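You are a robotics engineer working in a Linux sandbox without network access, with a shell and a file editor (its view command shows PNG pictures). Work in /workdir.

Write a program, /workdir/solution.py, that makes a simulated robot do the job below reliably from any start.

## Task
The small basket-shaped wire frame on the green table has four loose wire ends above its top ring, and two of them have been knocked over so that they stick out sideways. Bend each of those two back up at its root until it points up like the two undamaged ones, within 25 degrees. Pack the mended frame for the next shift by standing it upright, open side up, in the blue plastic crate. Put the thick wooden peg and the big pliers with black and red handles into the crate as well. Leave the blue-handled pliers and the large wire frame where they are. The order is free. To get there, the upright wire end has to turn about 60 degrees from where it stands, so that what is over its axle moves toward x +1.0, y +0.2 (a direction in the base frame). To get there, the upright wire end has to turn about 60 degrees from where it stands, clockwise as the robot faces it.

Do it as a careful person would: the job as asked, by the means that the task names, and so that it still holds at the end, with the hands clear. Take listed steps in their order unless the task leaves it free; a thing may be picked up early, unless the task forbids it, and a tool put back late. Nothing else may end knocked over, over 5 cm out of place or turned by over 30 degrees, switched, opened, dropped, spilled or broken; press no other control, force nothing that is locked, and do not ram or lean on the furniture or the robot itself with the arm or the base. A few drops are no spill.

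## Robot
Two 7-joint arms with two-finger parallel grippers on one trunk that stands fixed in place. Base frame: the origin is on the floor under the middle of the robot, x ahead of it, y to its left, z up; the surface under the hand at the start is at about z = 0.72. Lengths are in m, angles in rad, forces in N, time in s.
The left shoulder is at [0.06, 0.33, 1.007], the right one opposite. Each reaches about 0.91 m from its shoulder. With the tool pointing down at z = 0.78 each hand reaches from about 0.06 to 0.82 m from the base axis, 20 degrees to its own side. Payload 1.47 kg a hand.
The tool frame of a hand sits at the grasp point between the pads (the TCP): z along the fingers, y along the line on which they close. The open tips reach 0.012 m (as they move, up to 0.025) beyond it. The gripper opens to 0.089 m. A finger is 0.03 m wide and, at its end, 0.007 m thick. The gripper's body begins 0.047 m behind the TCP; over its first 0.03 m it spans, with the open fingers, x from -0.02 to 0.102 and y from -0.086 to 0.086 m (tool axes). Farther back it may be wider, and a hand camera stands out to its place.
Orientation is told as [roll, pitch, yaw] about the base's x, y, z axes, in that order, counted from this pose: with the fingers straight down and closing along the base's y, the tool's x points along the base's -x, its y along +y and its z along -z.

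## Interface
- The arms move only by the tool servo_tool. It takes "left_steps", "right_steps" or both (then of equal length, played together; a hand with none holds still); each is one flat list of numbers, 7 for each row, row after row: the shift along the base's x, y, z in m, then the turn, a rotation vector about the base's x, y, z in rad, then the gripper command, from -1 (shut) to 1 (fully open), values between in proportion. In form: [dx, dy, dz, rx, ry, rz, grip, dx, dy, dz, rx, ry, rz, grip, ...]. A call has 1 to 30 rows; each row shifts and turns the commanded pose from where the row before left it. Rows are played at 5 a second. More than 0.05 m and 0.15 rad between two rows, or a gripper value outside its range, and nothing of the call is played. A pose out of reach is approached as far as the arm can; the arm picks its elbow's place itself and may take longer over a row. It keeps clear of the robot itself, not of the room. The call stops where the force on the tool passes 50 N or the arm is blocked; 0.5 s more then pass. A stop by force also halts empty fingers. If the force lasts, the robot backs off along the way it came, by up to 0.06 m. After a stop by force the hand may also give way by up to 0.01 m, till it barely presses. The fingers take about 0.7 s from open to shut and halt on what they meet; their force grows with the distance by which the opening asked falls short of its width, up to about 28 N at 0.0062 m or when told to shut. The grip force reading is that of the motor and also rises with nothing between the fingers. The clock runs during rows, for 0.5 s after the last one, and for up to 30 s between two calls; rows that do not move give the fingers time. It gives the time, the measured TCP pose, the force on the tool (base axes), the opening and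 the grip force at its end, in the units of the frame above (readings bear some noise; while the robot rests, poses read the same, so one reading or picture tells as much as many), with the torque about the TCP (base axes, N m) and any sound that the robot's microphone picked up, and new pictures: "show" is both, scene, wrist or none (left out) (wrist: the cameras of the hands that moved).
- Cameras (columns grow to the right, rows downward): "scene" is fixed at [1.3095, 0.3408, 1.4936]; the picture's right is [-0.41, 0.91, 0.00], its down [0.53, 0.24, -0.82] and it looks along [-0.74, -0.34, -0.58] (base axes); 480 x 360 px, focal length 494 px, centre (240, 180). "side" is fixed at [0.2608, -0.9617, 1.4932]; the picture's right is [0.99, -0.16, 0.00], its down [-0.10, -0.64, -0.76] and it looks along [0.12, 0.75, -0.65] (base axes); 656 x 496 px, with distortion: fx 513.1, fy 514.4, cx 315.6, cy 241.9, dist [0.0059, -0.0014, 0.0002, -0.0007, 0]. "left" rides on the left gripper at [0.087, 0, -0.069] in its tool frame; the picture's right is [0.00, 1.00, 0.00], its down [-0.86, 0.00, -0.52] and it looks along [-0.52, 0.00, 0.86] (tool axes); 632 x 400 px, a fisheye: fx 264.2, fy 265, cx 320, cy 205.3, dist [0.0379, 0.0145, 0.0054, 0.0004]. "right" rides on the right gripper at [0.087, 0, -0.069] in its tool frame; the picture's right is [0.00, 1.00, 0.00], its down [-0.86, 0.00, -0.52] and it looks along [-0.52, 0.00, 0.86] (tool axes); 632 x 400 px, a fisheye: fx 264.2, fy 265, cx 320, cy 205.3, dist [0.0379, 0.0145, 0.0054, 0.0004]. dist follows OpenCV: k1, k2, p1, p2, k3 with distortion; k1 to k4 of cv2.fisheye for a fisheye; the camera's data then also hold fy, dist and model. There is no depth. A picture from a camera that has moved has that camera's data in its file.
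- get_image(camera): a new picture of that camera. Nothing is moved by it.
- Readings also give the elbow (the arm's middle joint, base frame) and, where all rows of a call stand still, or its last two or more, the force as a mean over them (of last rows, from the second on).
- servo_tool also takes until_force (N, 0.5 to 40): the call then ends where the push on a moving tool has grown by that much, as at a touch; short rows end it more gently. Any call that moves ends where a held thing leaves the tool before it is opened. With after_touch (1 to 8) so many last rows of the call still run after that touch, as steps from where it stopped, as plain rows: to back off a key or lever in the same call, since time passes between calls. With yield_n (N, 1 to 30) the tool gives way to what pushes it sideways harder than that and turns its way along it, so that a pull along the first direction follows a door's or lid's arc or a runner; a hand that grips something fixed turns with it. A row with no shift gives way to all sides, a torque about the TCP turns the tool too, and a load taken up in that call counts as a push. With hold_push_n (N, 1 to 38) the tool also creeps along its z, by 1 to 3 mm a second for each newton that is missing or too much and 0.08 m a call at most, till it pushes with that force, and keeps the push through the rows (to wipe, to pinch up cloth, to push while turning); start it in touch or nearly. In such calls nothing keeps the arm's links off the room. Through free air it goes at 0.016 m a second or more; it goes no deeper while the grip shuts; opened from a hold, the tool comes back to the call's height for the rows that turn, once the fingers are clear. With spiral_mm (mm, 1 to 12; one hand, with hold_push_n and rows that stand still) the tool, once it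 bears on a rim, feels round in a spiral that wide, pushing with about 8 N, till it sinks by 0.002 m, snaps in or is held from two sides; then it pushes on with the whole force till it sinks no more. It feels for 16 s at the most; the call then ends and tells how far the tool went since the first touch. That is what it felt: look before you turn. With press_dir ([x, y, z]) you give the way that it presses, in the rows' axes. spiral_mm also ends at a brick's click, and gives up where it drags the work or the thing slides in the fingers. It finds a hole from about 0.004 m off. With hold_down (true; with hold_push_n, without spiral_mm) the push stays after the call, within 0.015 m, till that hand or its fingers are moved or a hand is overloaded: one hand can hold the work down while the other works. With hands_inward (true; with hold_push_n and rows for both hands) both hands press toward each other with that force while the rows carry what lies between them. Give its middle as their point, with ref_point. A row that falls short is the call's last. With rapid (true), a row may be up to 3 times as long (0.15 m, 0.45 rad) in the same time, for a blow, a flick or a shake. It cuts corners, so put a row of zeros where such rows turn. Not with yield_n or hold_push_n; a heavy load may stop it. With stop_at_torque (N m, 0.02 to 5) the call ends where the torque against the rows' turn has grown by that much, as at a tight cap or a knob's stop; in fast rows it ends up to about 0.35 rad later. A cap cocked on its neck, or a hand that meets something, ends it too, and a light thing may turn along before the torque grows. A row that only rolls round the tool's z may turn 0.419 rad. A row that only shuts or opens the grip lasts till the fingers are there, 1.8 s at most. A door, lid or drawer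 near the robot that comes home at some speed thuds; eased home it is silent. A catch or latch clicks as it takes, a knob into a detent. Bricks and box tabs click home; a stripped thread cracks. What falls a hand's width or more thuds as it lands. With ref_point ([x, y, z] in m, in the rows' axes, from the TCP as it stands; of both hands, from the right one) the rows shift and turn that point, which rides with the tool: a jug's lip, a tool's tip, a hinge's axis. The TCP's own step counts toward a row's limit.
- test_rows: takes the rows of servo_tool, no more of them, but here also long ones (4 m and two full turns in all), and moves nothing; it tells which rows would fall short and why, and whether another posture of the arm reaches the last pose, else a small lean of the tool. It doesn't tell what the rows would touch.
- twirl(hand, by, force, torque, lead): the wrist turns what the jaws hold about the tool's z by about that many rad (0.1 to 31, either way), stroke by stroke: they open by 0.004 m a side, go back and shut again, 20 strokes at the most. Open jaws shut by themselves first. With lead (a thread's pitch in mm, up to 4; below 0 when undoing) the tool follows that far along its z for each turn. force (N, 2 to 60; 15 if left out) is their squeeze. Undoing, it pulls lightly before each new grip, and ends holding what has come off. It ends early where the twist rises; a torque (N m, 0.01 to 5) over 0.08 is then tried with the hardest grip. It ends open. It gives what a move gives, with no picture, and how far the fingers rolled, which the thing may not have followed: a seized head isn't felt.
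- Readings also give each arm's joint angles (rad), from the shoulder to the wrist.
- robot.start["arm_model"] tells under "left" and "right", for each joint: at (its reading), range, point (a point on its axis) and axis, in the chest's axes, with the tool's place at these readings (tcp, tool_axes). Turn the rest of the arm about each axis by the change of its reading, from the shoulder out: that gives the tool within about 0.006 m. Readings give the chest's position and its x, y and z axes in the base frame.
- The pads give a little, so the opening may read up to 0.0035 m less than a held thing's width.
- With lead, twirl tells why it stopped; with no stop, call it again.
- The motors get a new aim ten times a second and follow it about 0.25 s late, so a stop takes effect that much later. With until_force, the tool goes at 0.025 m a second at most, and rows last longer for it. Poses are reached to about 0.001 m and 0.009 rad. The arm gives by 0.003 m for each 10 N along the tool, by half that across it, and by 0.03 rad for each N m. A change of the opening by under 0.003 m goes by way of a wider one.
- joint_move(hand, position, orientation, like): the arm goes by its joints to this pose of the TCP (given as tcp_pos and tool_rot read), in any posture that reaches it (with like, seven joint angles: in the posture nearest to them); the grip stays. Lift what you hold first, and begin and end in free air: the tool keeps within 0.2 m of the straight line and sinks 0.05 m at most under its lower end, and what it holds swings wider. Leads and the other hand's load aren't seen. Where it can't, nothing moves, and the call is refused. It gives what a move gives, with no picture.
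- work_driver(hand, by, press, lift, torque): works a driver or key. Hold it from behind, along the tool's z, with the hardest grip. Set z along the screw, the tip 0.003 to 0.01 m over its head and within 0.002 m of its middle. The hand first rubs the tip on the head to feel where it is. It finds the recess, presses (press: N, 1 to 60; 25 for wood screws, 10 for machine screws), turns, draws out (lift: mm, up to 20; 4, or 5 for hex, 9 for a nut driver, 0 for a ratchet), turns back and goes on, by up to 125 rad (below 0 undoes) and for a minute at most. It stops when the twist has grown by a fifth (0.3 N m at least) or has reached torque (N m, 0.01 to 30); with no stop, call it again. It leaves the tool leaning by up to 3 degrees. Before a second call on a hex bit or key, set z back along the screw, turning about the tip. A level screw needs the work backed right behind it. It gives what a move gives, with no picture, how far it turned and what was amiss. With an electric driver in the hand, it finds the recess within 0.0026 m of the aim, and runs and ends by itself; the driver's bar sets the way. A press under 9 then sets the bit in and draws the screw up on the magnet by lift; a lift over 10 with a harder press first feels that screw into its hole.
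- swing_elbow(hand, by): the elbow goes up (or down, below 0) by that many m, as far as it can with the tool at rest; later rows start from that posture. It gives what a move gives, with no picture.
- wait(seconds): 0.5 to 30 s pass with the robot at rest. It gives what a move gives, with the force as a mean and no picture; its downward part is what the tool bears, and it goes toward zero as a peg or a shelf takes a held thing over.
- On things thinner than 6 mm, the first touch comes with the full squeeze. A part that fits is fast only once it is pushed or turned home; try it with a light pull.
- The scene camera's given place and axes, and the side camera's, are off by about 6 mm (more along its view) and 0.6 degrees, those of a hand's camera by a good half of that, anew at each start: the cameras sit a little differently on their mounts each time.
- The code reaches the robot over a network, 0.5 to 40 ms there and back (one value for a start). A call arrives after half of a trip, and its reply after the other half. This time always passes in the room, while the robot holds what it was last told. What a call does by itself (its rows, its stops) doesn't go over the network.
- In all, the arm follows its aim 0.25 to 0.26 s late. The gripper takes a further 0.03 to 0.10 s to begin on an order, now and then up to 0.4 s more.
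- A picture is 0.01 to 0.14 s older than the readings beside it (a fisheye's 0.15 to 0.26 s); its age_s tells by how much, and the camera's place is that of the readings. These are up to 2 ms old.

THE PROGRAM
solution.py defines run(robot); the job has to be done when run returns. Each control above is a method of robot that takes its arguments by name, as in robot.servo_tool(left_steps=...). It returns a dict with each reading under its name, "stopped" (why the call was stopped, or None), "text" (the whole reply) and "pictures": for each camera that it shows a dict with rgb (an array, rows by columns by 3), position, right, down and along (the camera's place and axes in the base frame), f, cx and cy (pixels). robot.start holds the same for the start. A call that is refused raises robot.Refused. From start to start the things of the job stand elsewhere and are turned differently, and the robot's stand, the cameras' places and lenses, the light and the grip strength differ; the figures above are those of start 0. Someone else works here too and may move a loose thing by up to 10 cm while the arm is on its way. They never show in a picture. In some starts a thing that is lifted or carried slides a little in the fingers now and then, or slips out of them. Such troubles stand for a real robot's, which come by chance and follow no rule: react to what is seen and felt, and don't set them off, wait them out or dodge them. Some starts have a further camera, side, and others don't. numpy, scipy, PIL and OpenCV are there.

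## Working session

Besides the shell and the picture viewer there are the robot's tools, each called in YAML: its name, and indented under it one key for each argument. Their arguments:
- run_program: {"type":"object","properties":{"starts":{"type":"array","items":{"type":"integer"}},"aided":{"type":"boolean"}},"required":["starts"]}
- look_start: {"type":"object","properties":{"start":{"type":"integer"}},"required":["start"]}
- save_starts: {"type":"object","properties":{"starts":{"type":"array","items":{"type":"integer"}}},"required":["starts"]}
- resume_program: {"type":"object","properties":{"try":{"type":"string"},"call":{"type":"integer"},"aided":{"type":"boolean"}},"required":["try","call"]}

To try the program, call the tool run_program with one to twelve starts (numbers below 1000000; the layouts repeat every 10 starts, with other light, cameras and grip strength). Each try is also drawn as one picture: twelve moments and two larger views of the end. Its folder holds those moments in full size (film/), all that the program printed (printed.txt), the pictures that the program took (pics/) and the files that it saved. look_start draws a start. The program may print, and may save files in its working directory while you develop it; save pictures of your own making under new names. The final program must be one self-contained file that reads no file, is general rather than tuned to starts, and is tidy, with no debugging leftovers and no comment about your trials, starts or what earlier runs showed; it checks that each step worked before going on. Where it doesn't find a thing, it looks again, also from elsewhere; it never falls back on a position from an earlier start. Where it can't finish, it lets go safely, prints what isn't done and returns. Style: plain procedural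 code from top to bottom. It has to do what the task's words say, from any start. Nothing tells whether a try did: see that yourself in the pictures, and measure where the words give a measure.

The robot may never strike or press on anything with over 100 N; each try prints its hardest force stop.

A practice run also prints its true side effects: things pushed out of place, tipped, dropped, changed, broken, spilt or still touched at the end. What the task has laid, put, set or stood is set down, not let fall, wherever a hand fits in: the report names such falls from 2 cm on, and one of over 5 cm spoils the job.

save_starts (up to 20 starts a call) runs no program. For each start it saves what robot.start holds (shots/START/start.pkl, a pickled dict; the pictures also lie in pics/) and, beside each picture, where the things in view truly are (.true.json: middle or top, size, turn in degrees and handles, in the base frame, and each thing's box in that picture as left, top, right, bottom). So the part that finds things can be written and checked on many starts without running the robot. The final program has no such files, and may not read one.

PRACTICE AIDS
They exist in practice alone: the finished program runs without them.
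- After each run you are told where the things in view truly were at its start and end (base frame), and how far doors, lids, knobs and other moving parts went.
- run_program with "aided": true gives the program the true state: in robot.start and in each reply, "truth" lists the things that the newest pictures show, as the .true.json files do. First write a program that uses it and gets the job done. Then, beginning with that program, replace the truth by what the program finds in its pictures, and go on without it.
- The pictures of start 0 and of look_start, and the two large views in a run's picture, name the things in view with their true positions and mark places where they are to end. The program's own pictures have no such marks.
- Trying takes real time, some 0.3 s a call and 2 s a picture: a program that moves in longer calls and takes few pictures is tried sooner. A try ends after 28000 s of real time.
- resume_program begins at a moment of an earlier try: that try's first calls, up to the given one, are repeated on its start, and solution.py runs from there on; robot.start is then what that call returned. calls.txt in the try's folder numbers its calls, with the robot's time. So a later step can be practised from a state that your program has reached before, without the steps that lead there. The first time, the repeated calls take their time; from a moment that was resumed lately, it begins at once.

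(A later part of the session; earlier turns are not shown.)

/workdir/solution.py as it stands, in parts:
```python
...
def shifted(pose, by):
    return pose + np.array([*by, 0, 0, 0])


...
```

View /workdir/v/m112.png

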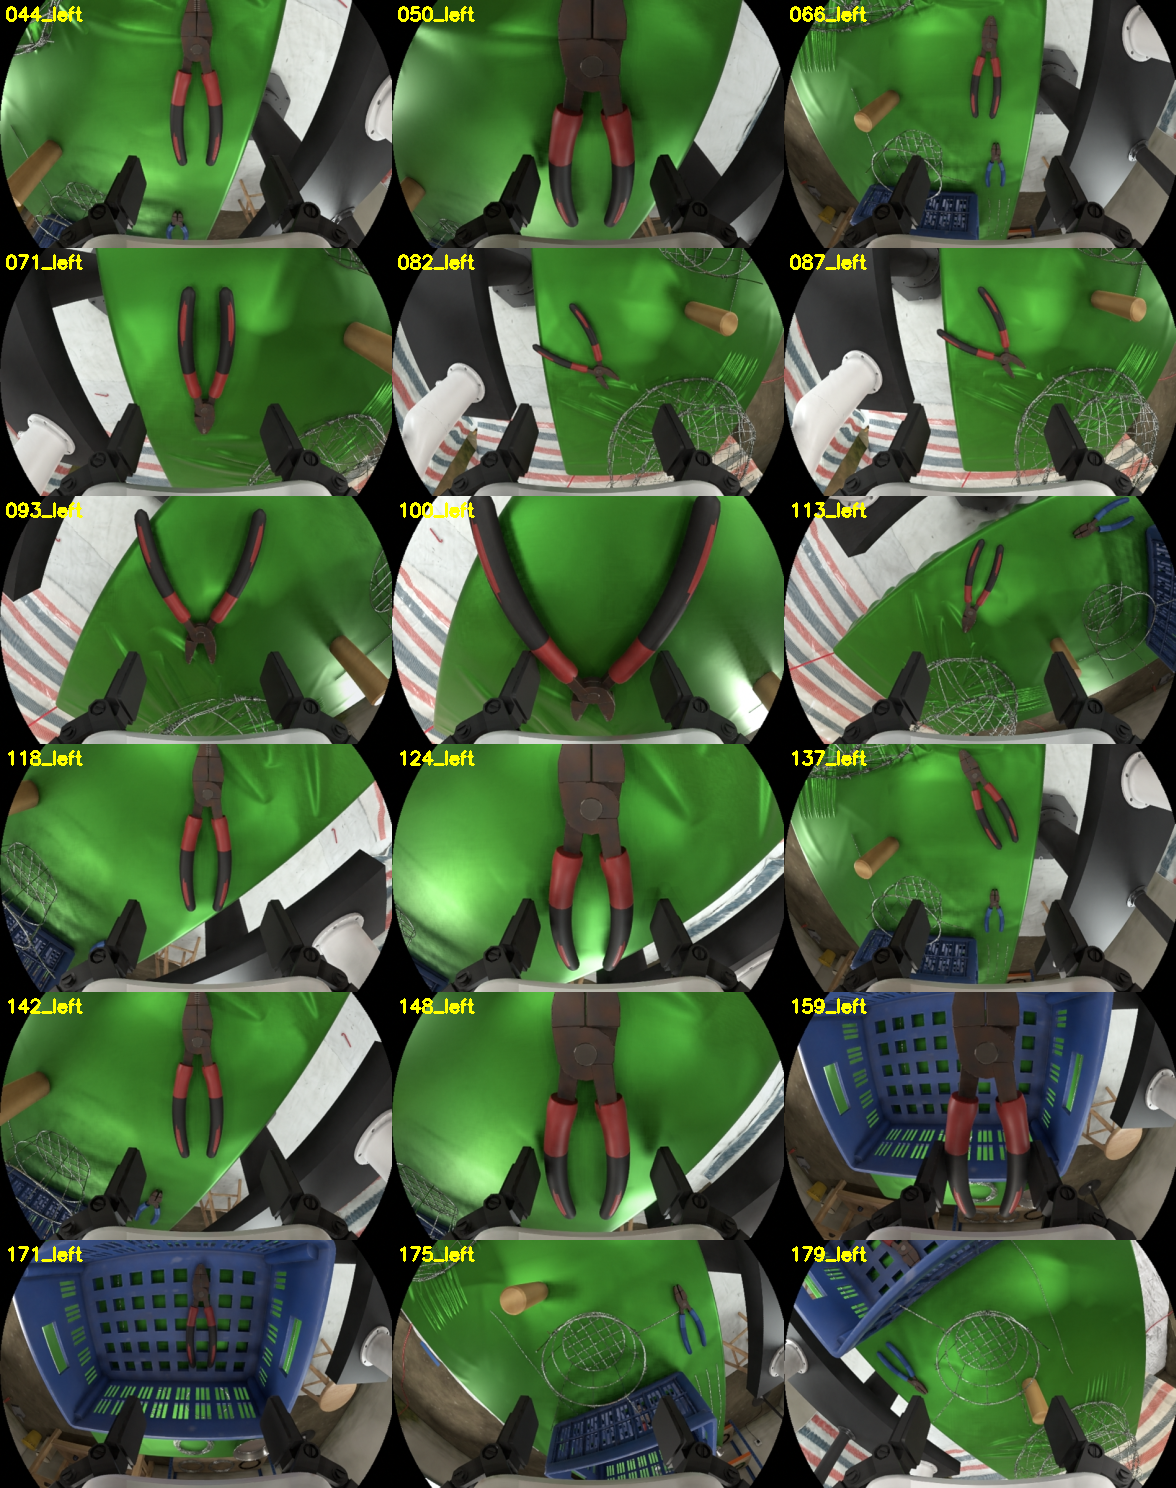

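View /workdir/v/m111.png

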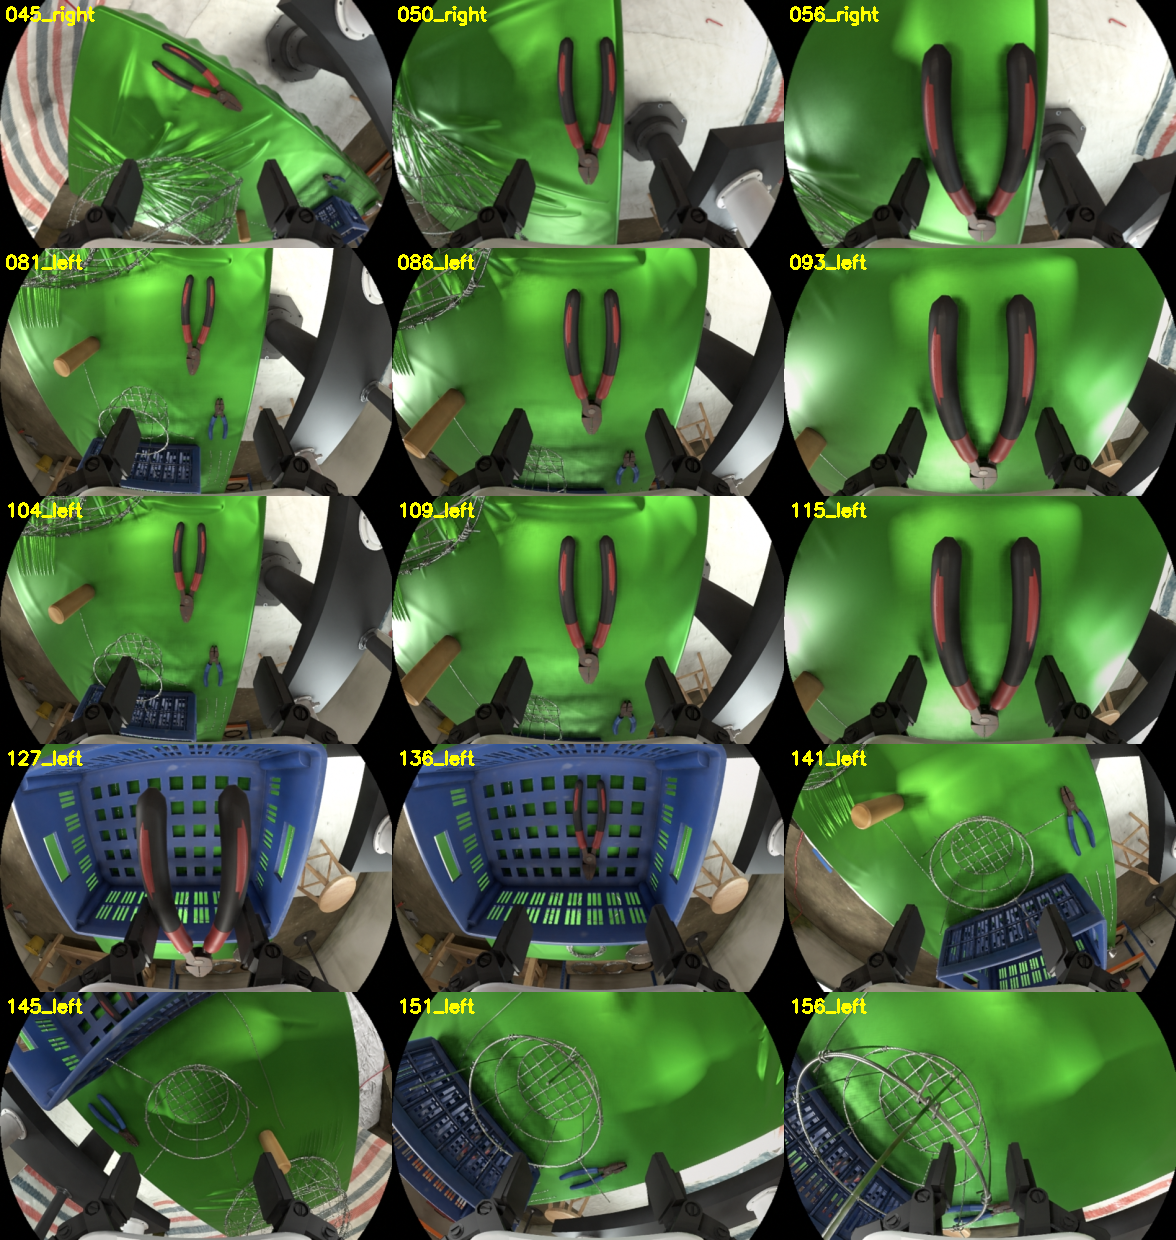

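View /workdir/v/m110.png

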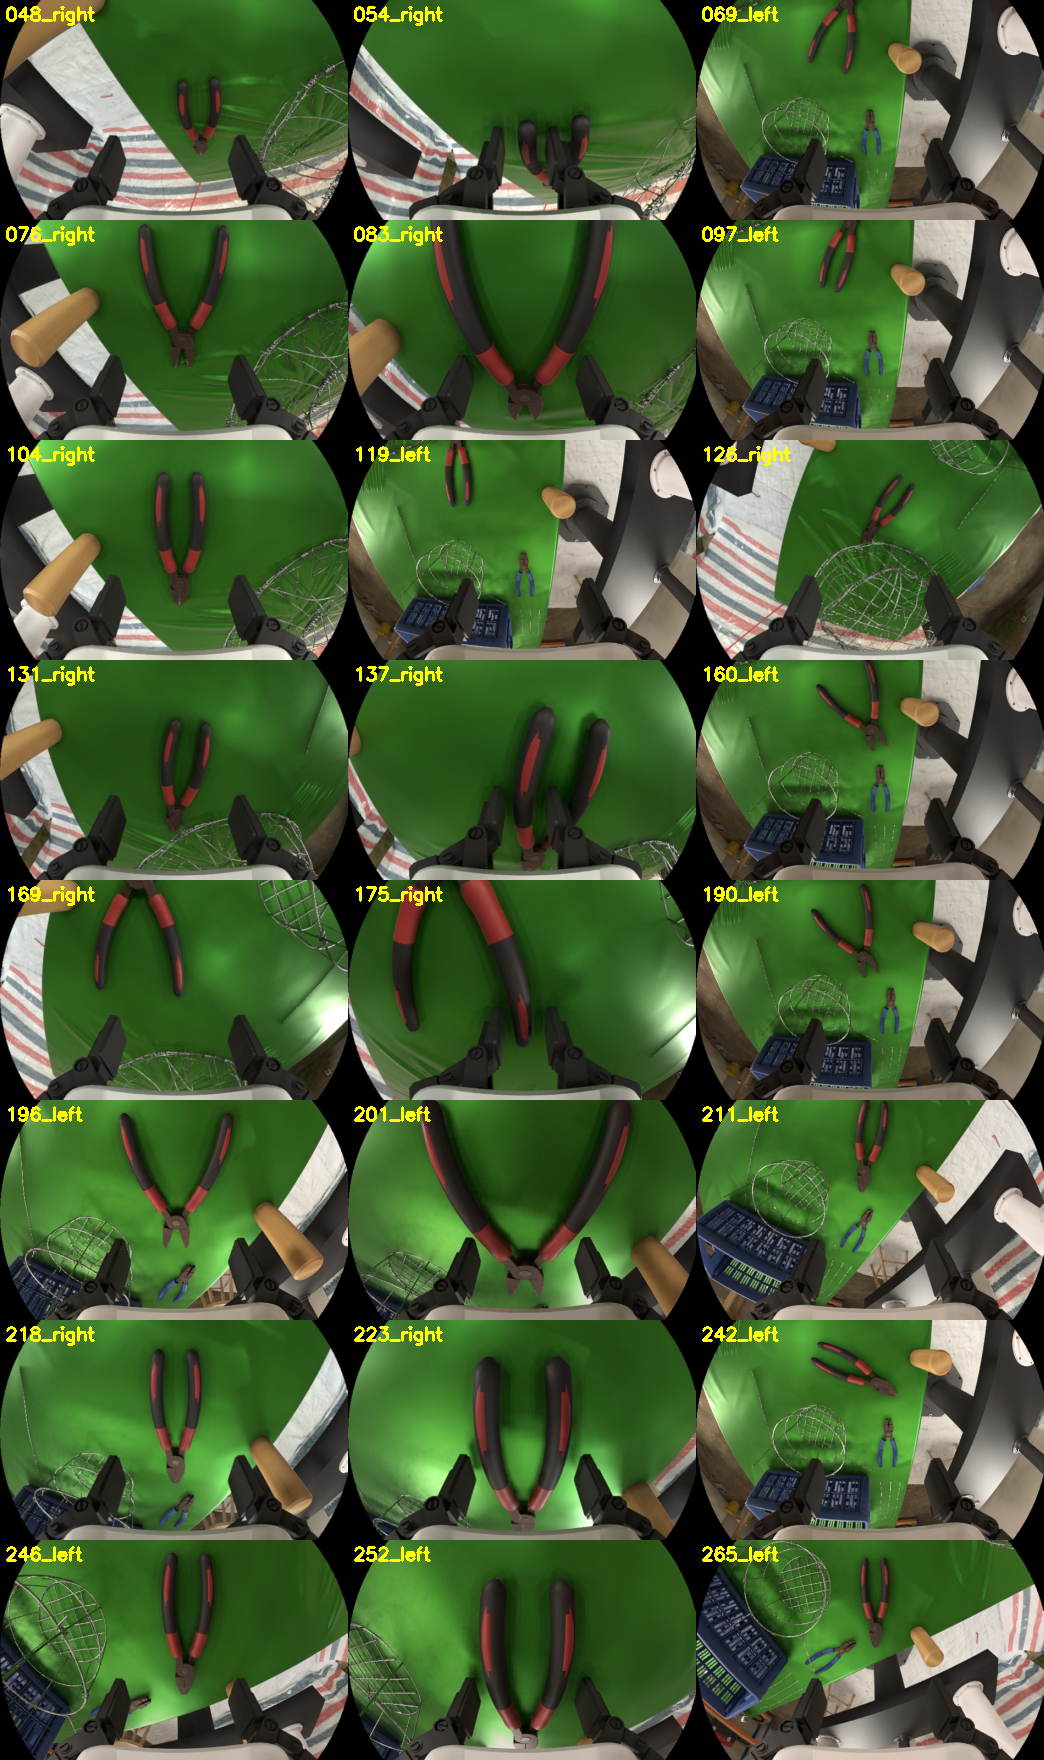

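```bash
cd /workdir && python3 - <<'E'
import re,glob,os
for s in (111,112):
    d=f'runs/052_start{s}'
    L=[l.split() for l in open(d+'/calls.txt') if l[0].isdigit()]
    n=0; out=[]
    prev=0
    for l in L:
        if l[3]!='test_rows': n+=1
        out.append((l[0],l[1],l[3],round(float(l[1])-prev,1))); prev=float(l[1])
    idx=[i for i,o in enumerate(out) if o[2]=='get_image']
    pics=[os.path.basename(p) for p in sorted(glob.glob(d+'/pics/*.png')) if not os.path.basename(p).startswith('000')]
    key={111:'127',112:'159'}[s]
    k=[i for i,p in enumerate(pics) if p.startswith(key)][0]
    print(s); [print(o) for o in out[idx[k]:idx[k+1]+1]]
E
grep -n "^LIFT\|^CRATE_H\|CRATE_H," p1_head.py; sed -n 1,90p p1_head.py
```

```text
111
('105', '171.2', 'get_image', 0.0)
('106', '179.8', 'servo_tool', 8.6)
('107', '180.7', 'servo_tool', 0.9)
('108', '183.1', 'servo_tool', 2.4)
('109', '184.2', 'servo_tool', 1.1)
('110', '184.4', 'test_rows', 0.2)
('111', '185.9', 'servo_tool', 1.5)
('112', '187.0', 'wait', 1.1)
('113', '187.0', 'get_image', 0.0)
112
('133', '205.4', 'get_image', 0.1)
('134', '213.7', 'servo_tool', 8.3)
('135', '219.0', 'servo_tool', 5.3)
('136', '220.1', 'servo_tool', 1.1)
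('137', '221.2', 'servo_tool', 1.1)
('138', '222.8', 'servo_tool', 1.6)
('139', '223.7', 'servo_tool', 0.9)
('140', '223.9', 'test_rows', 0.2)
('141', '224.6', 'servo_tool', 0.7)
('142', '225.7', 'wait', 1.1)
('143', '225.7', 'get_image', 0.0)
18:CRATE_HALF = np.array([0.2, 0.15])
19:CRATE_H, CRATE_WALL, CRATE_FLOOR = 0.172, 0.019, 0.013
29:LIFT = 0.04  # how high a thing is carried over the table
"""Mend the small wire frame and pack it into the crate with the peg and the big pliers."""
import contextlib
import itertools

import cv2
import numpy as np
from scipy import ndimage, optimize
from scipy.spatial.transform import Rotation

# Sizes of the things (m, rad).
TABLE = 0.72
RINGS = ((0.0853, 0.0993), (0.0794, 0.0496), (0.0668, 0.0006))  # radius and height, top ring first
RING_R, RING_H = RINGS[0]
END_LENGTH, UPRIGHT = 0.082, np.radians(3.5)  # a wire end, and the outward lean of an undamaged one
GIVE = np.radians(3)  # how far the fingers swing before a wire end follows
PIVOT = 0.052  # from the middle of the pliers to their joint
PEG_R, PEG_H = 0.02, 0.12
CRATE_HALF = np.array([0.2, 0.15])
CRATE_H, CRATE_WALL, CRATE_FLOOR = 0.172, 0.019, 0.013
BIG_R, BIG_H = 0.19, 0.30

# The robot.
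SIDE = {"left": 1, "right": -1}
SHOULDER = np.array([0.06, 0.33, 1.007])
UPPER_ARM, FOREARM = 0.298, 0.351
WRIST_BACK, WRIST_ASIDE = 0.247, 0.076  # from the TCP to the forearm's end, along and across the tool
ELBOW_STRAIGHT = 0.45  # the elbow joint's reading at full stretch
OPEN = 0.089
LIFT = 0.04  # how high a thing is carried over the table
UP = np.array([0.0, 0.0, 1.0])
DOWN_POSE = np.diag([-1.0, 1.0, -1.0])

# For each grip, the opening on the way to it, and the least and greatest opening once it holds.
GRIPS = {"ring": (0.04, 0.001, 0.012), "straight": (0.075, 0.033, 0.046), "aslant": (0.066, 0.033, 0.046),
         "both handles": (0.086, 0.055, 0.068), "one handle": (0.036, 0.011, 0.024), "neck": (0.086, 0.03, 0.068),
         "drag handle": (0.036, 0.011, 0.024), "drag head": (0.05, 0.015, 0.04)}
DRAGS = ("drag handle", "drag head")
# Places at which to pinch the pliers: towards the head, across, and the slope of the part there.
HANDLE, HEAD = ((-0.018, 0.022, -0.12), (-0.05, 0.0245, 0.0), (-0.078, 0.0235, 0.15)), (0.075, 0.0, 0.0)
# Ways to pinch a wire end (degrees): the closing line's skew from the end's axle, and the wire's slant on the pads.
# The greater the skew, the less the stroke depends on friction, but the further the hand has to lean.
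PINCHES = ((90, 0), (70, 20), (-70, 20), (52, 35), (-52, 35))

# What is known while the job runs.
NOW = {}    # the latest readings
ASKED = {}  # for each hand, the opening last asked for
SEEN = {}   # the things that stand or lie somewhere, by name
HELD = {}   # for each hand that holds a thing: its name, how it stood, the pose that gripped it, the opening
CLOTH = {}  # a grid over the table, the pictures' votes for bare cloth on it, and where only things of the job lay
SNAGS = []  # poses that were tried and should rather not be tried again
JOLTS = []  # places at which a hand ran hard into something


class Failed(Exception):
    """A step could not be done."""


class Lost(Failed):
    """A thing is not to be seen from anywhere."""


class Slipped(Failed):
    """A thing has left the fingers."""


def heading(angle):
    angle = np.asarray(angle, float)
    return np.stack([np.cos(angle), np.sin(angle), np.zeros_like(angle)], -1)


def wrap(angle):
    return (angle + np.pi) % (2 * np.pi) - np.pi


def turned(vector):
    return Rotation.from_rotvec(vector).as_matrix()


def circle(count):
    return np.linspace(0, 2 * np.pi, count, endpoint=False)


def apart(a, b):
    """Level distance between two places."""
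    return np.hypot(a[0] - b[0], a[1] - b[1])


def shoulder(hand):
    return SHOULDER * (1, SIDE[hand], 1)
```

```bash
cd /workdir
grep -n -i "trial\|earlier\|debug\|truth\|open(\|imwrite\|pickle\|start [0-9]" solution.py; grep -n "#" solution.py | grep -v "^[0-9]*:# ---" | cut -c1-160 | head -70; cmp solution.py bak/solution_final_e.py && echo same
```

```text
10:# Sizes of the things (m, rad).
12:RINGS = ((0.0853, 0.0993), (0.0794, 0.0496), (0.0668, 0.0006))  # radius and height, top ring first
14:END_LENGTH, UPRIGHT = 0.082, np.radians(3.5)  # a wire end, and the outward lean of an undamaged one
15:GIVE = np.radians(3)  # how far the fingers swing before a wire end follows
16:PIVOT = 0.052  # from the middle of the pliers to their joint
22:# The robot.
26:WRIST_BACK, WRIST_ASIDE = 0.247, 0.076  # from the TCP to the forearm's end, along and across the tool
27:ELBOW_STRAIGHT = 0.45  # the elbow joint's reading at full stretch
29:LIFT = 0.04  # how high a thing is carried over the table
33:# For each grip, the opening on the way to it, and the least and greatest opening once it holds.
38:# Places at which to pinch the pliers: towards the head, across, and the slope of the part there.
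40:# Ways to pinch a wire end (degrees): the closing line's skew from the end's axle, and the wire's slant on the pads.
41:# The greater the skew, the less the stroke depends on friction, but the further the hand has to lean.
44:# What is known while the job runs.
45:NOW = {}    # the latest readings
46:ASKED = {}  # for each hand, the opening last asked for
47:SEEN = {}   # the things that stand or lie somewhere, by name
48:HELD = {}   # for each hand that holds a thing: its name, how it stood, the pose that gripped it, the opening
49:CLOTH = {}  # a grid over the table, the pictures' votes for bare cloth on it, and where only things of the job lay
50:SNAGS = []  # poses that were tried and should rather not be tried again
51:JOLTS = []  # places at which a hand ran hard into something
410:    pieces = [piece for piece, area in zip(contours, areas) if area >= 0.08 * max(areas)]   # a load may cut it up
478:    rings = (*RINGS, (0.024, 0.0))   # and one on its bottom, so that no thing fits in between
576:# A pose is [x, y, z, yaw, tilt about x, tilt about y]. The yaw is not wrapped: the wrist has end stops.
787:    if joints[5] < 0:   # a flipped wrist bends too little to point down from up there
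794:    else:   # a move by the joints swings wide
808:# Where a hand looks out from: x, y to its own side, z, yaw to its own side.
828:    NOW.update(robot.wait(seconds=0.5))   # a picture is older than the readings
832:    if hand in HELD and HELD[hand][0] == "frame":   # its wires would cut up the crate's outline
978:    if name == "pliers":   # lengthwise, a close view is less sure
1016:    bulge = gap(body, set(SEEN) - {"big frame"})   # the pliers fit a little way under it
1082:    if grip in ("both handles", "neck"):   # where the pliers balance, fingertips on the table; or to shut them first
1110:    # The large frame is rounder than it is taken to be, so a hand may feel its way in closer to it.
1156:    if plan["label"] in DRAGS:   # a leaning hand gets lower once its fingers are nearly shut
1234:        sweeps = (height < 0.04) & (free < 0.008) & (HELD[hand][0] != "pliers")   # should it slide down
1235:        falls = 3 * ramp(on_cloth(inside, track.mean(1)), 0.04, 0.0)   # should it slip out
1245:    for wanted, share in ((0.02, 1.0), (0.008, 0.6)):   # a tight way has to be much the lesser risk
1288:    if not plans and name == "peg" and not thing["standing"]:   # it may lie on the pliers
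1306:            thing["droop"] = pose_now(hand)[2] - down[2]   # it may hang that much lower than it did
1395:    SNAGS.append(arc[0])   # should the end stay down, it is taken another way
1540:        if not pliers_packed:   # once the frame is in the crate, a hand has little room beside it
same
```

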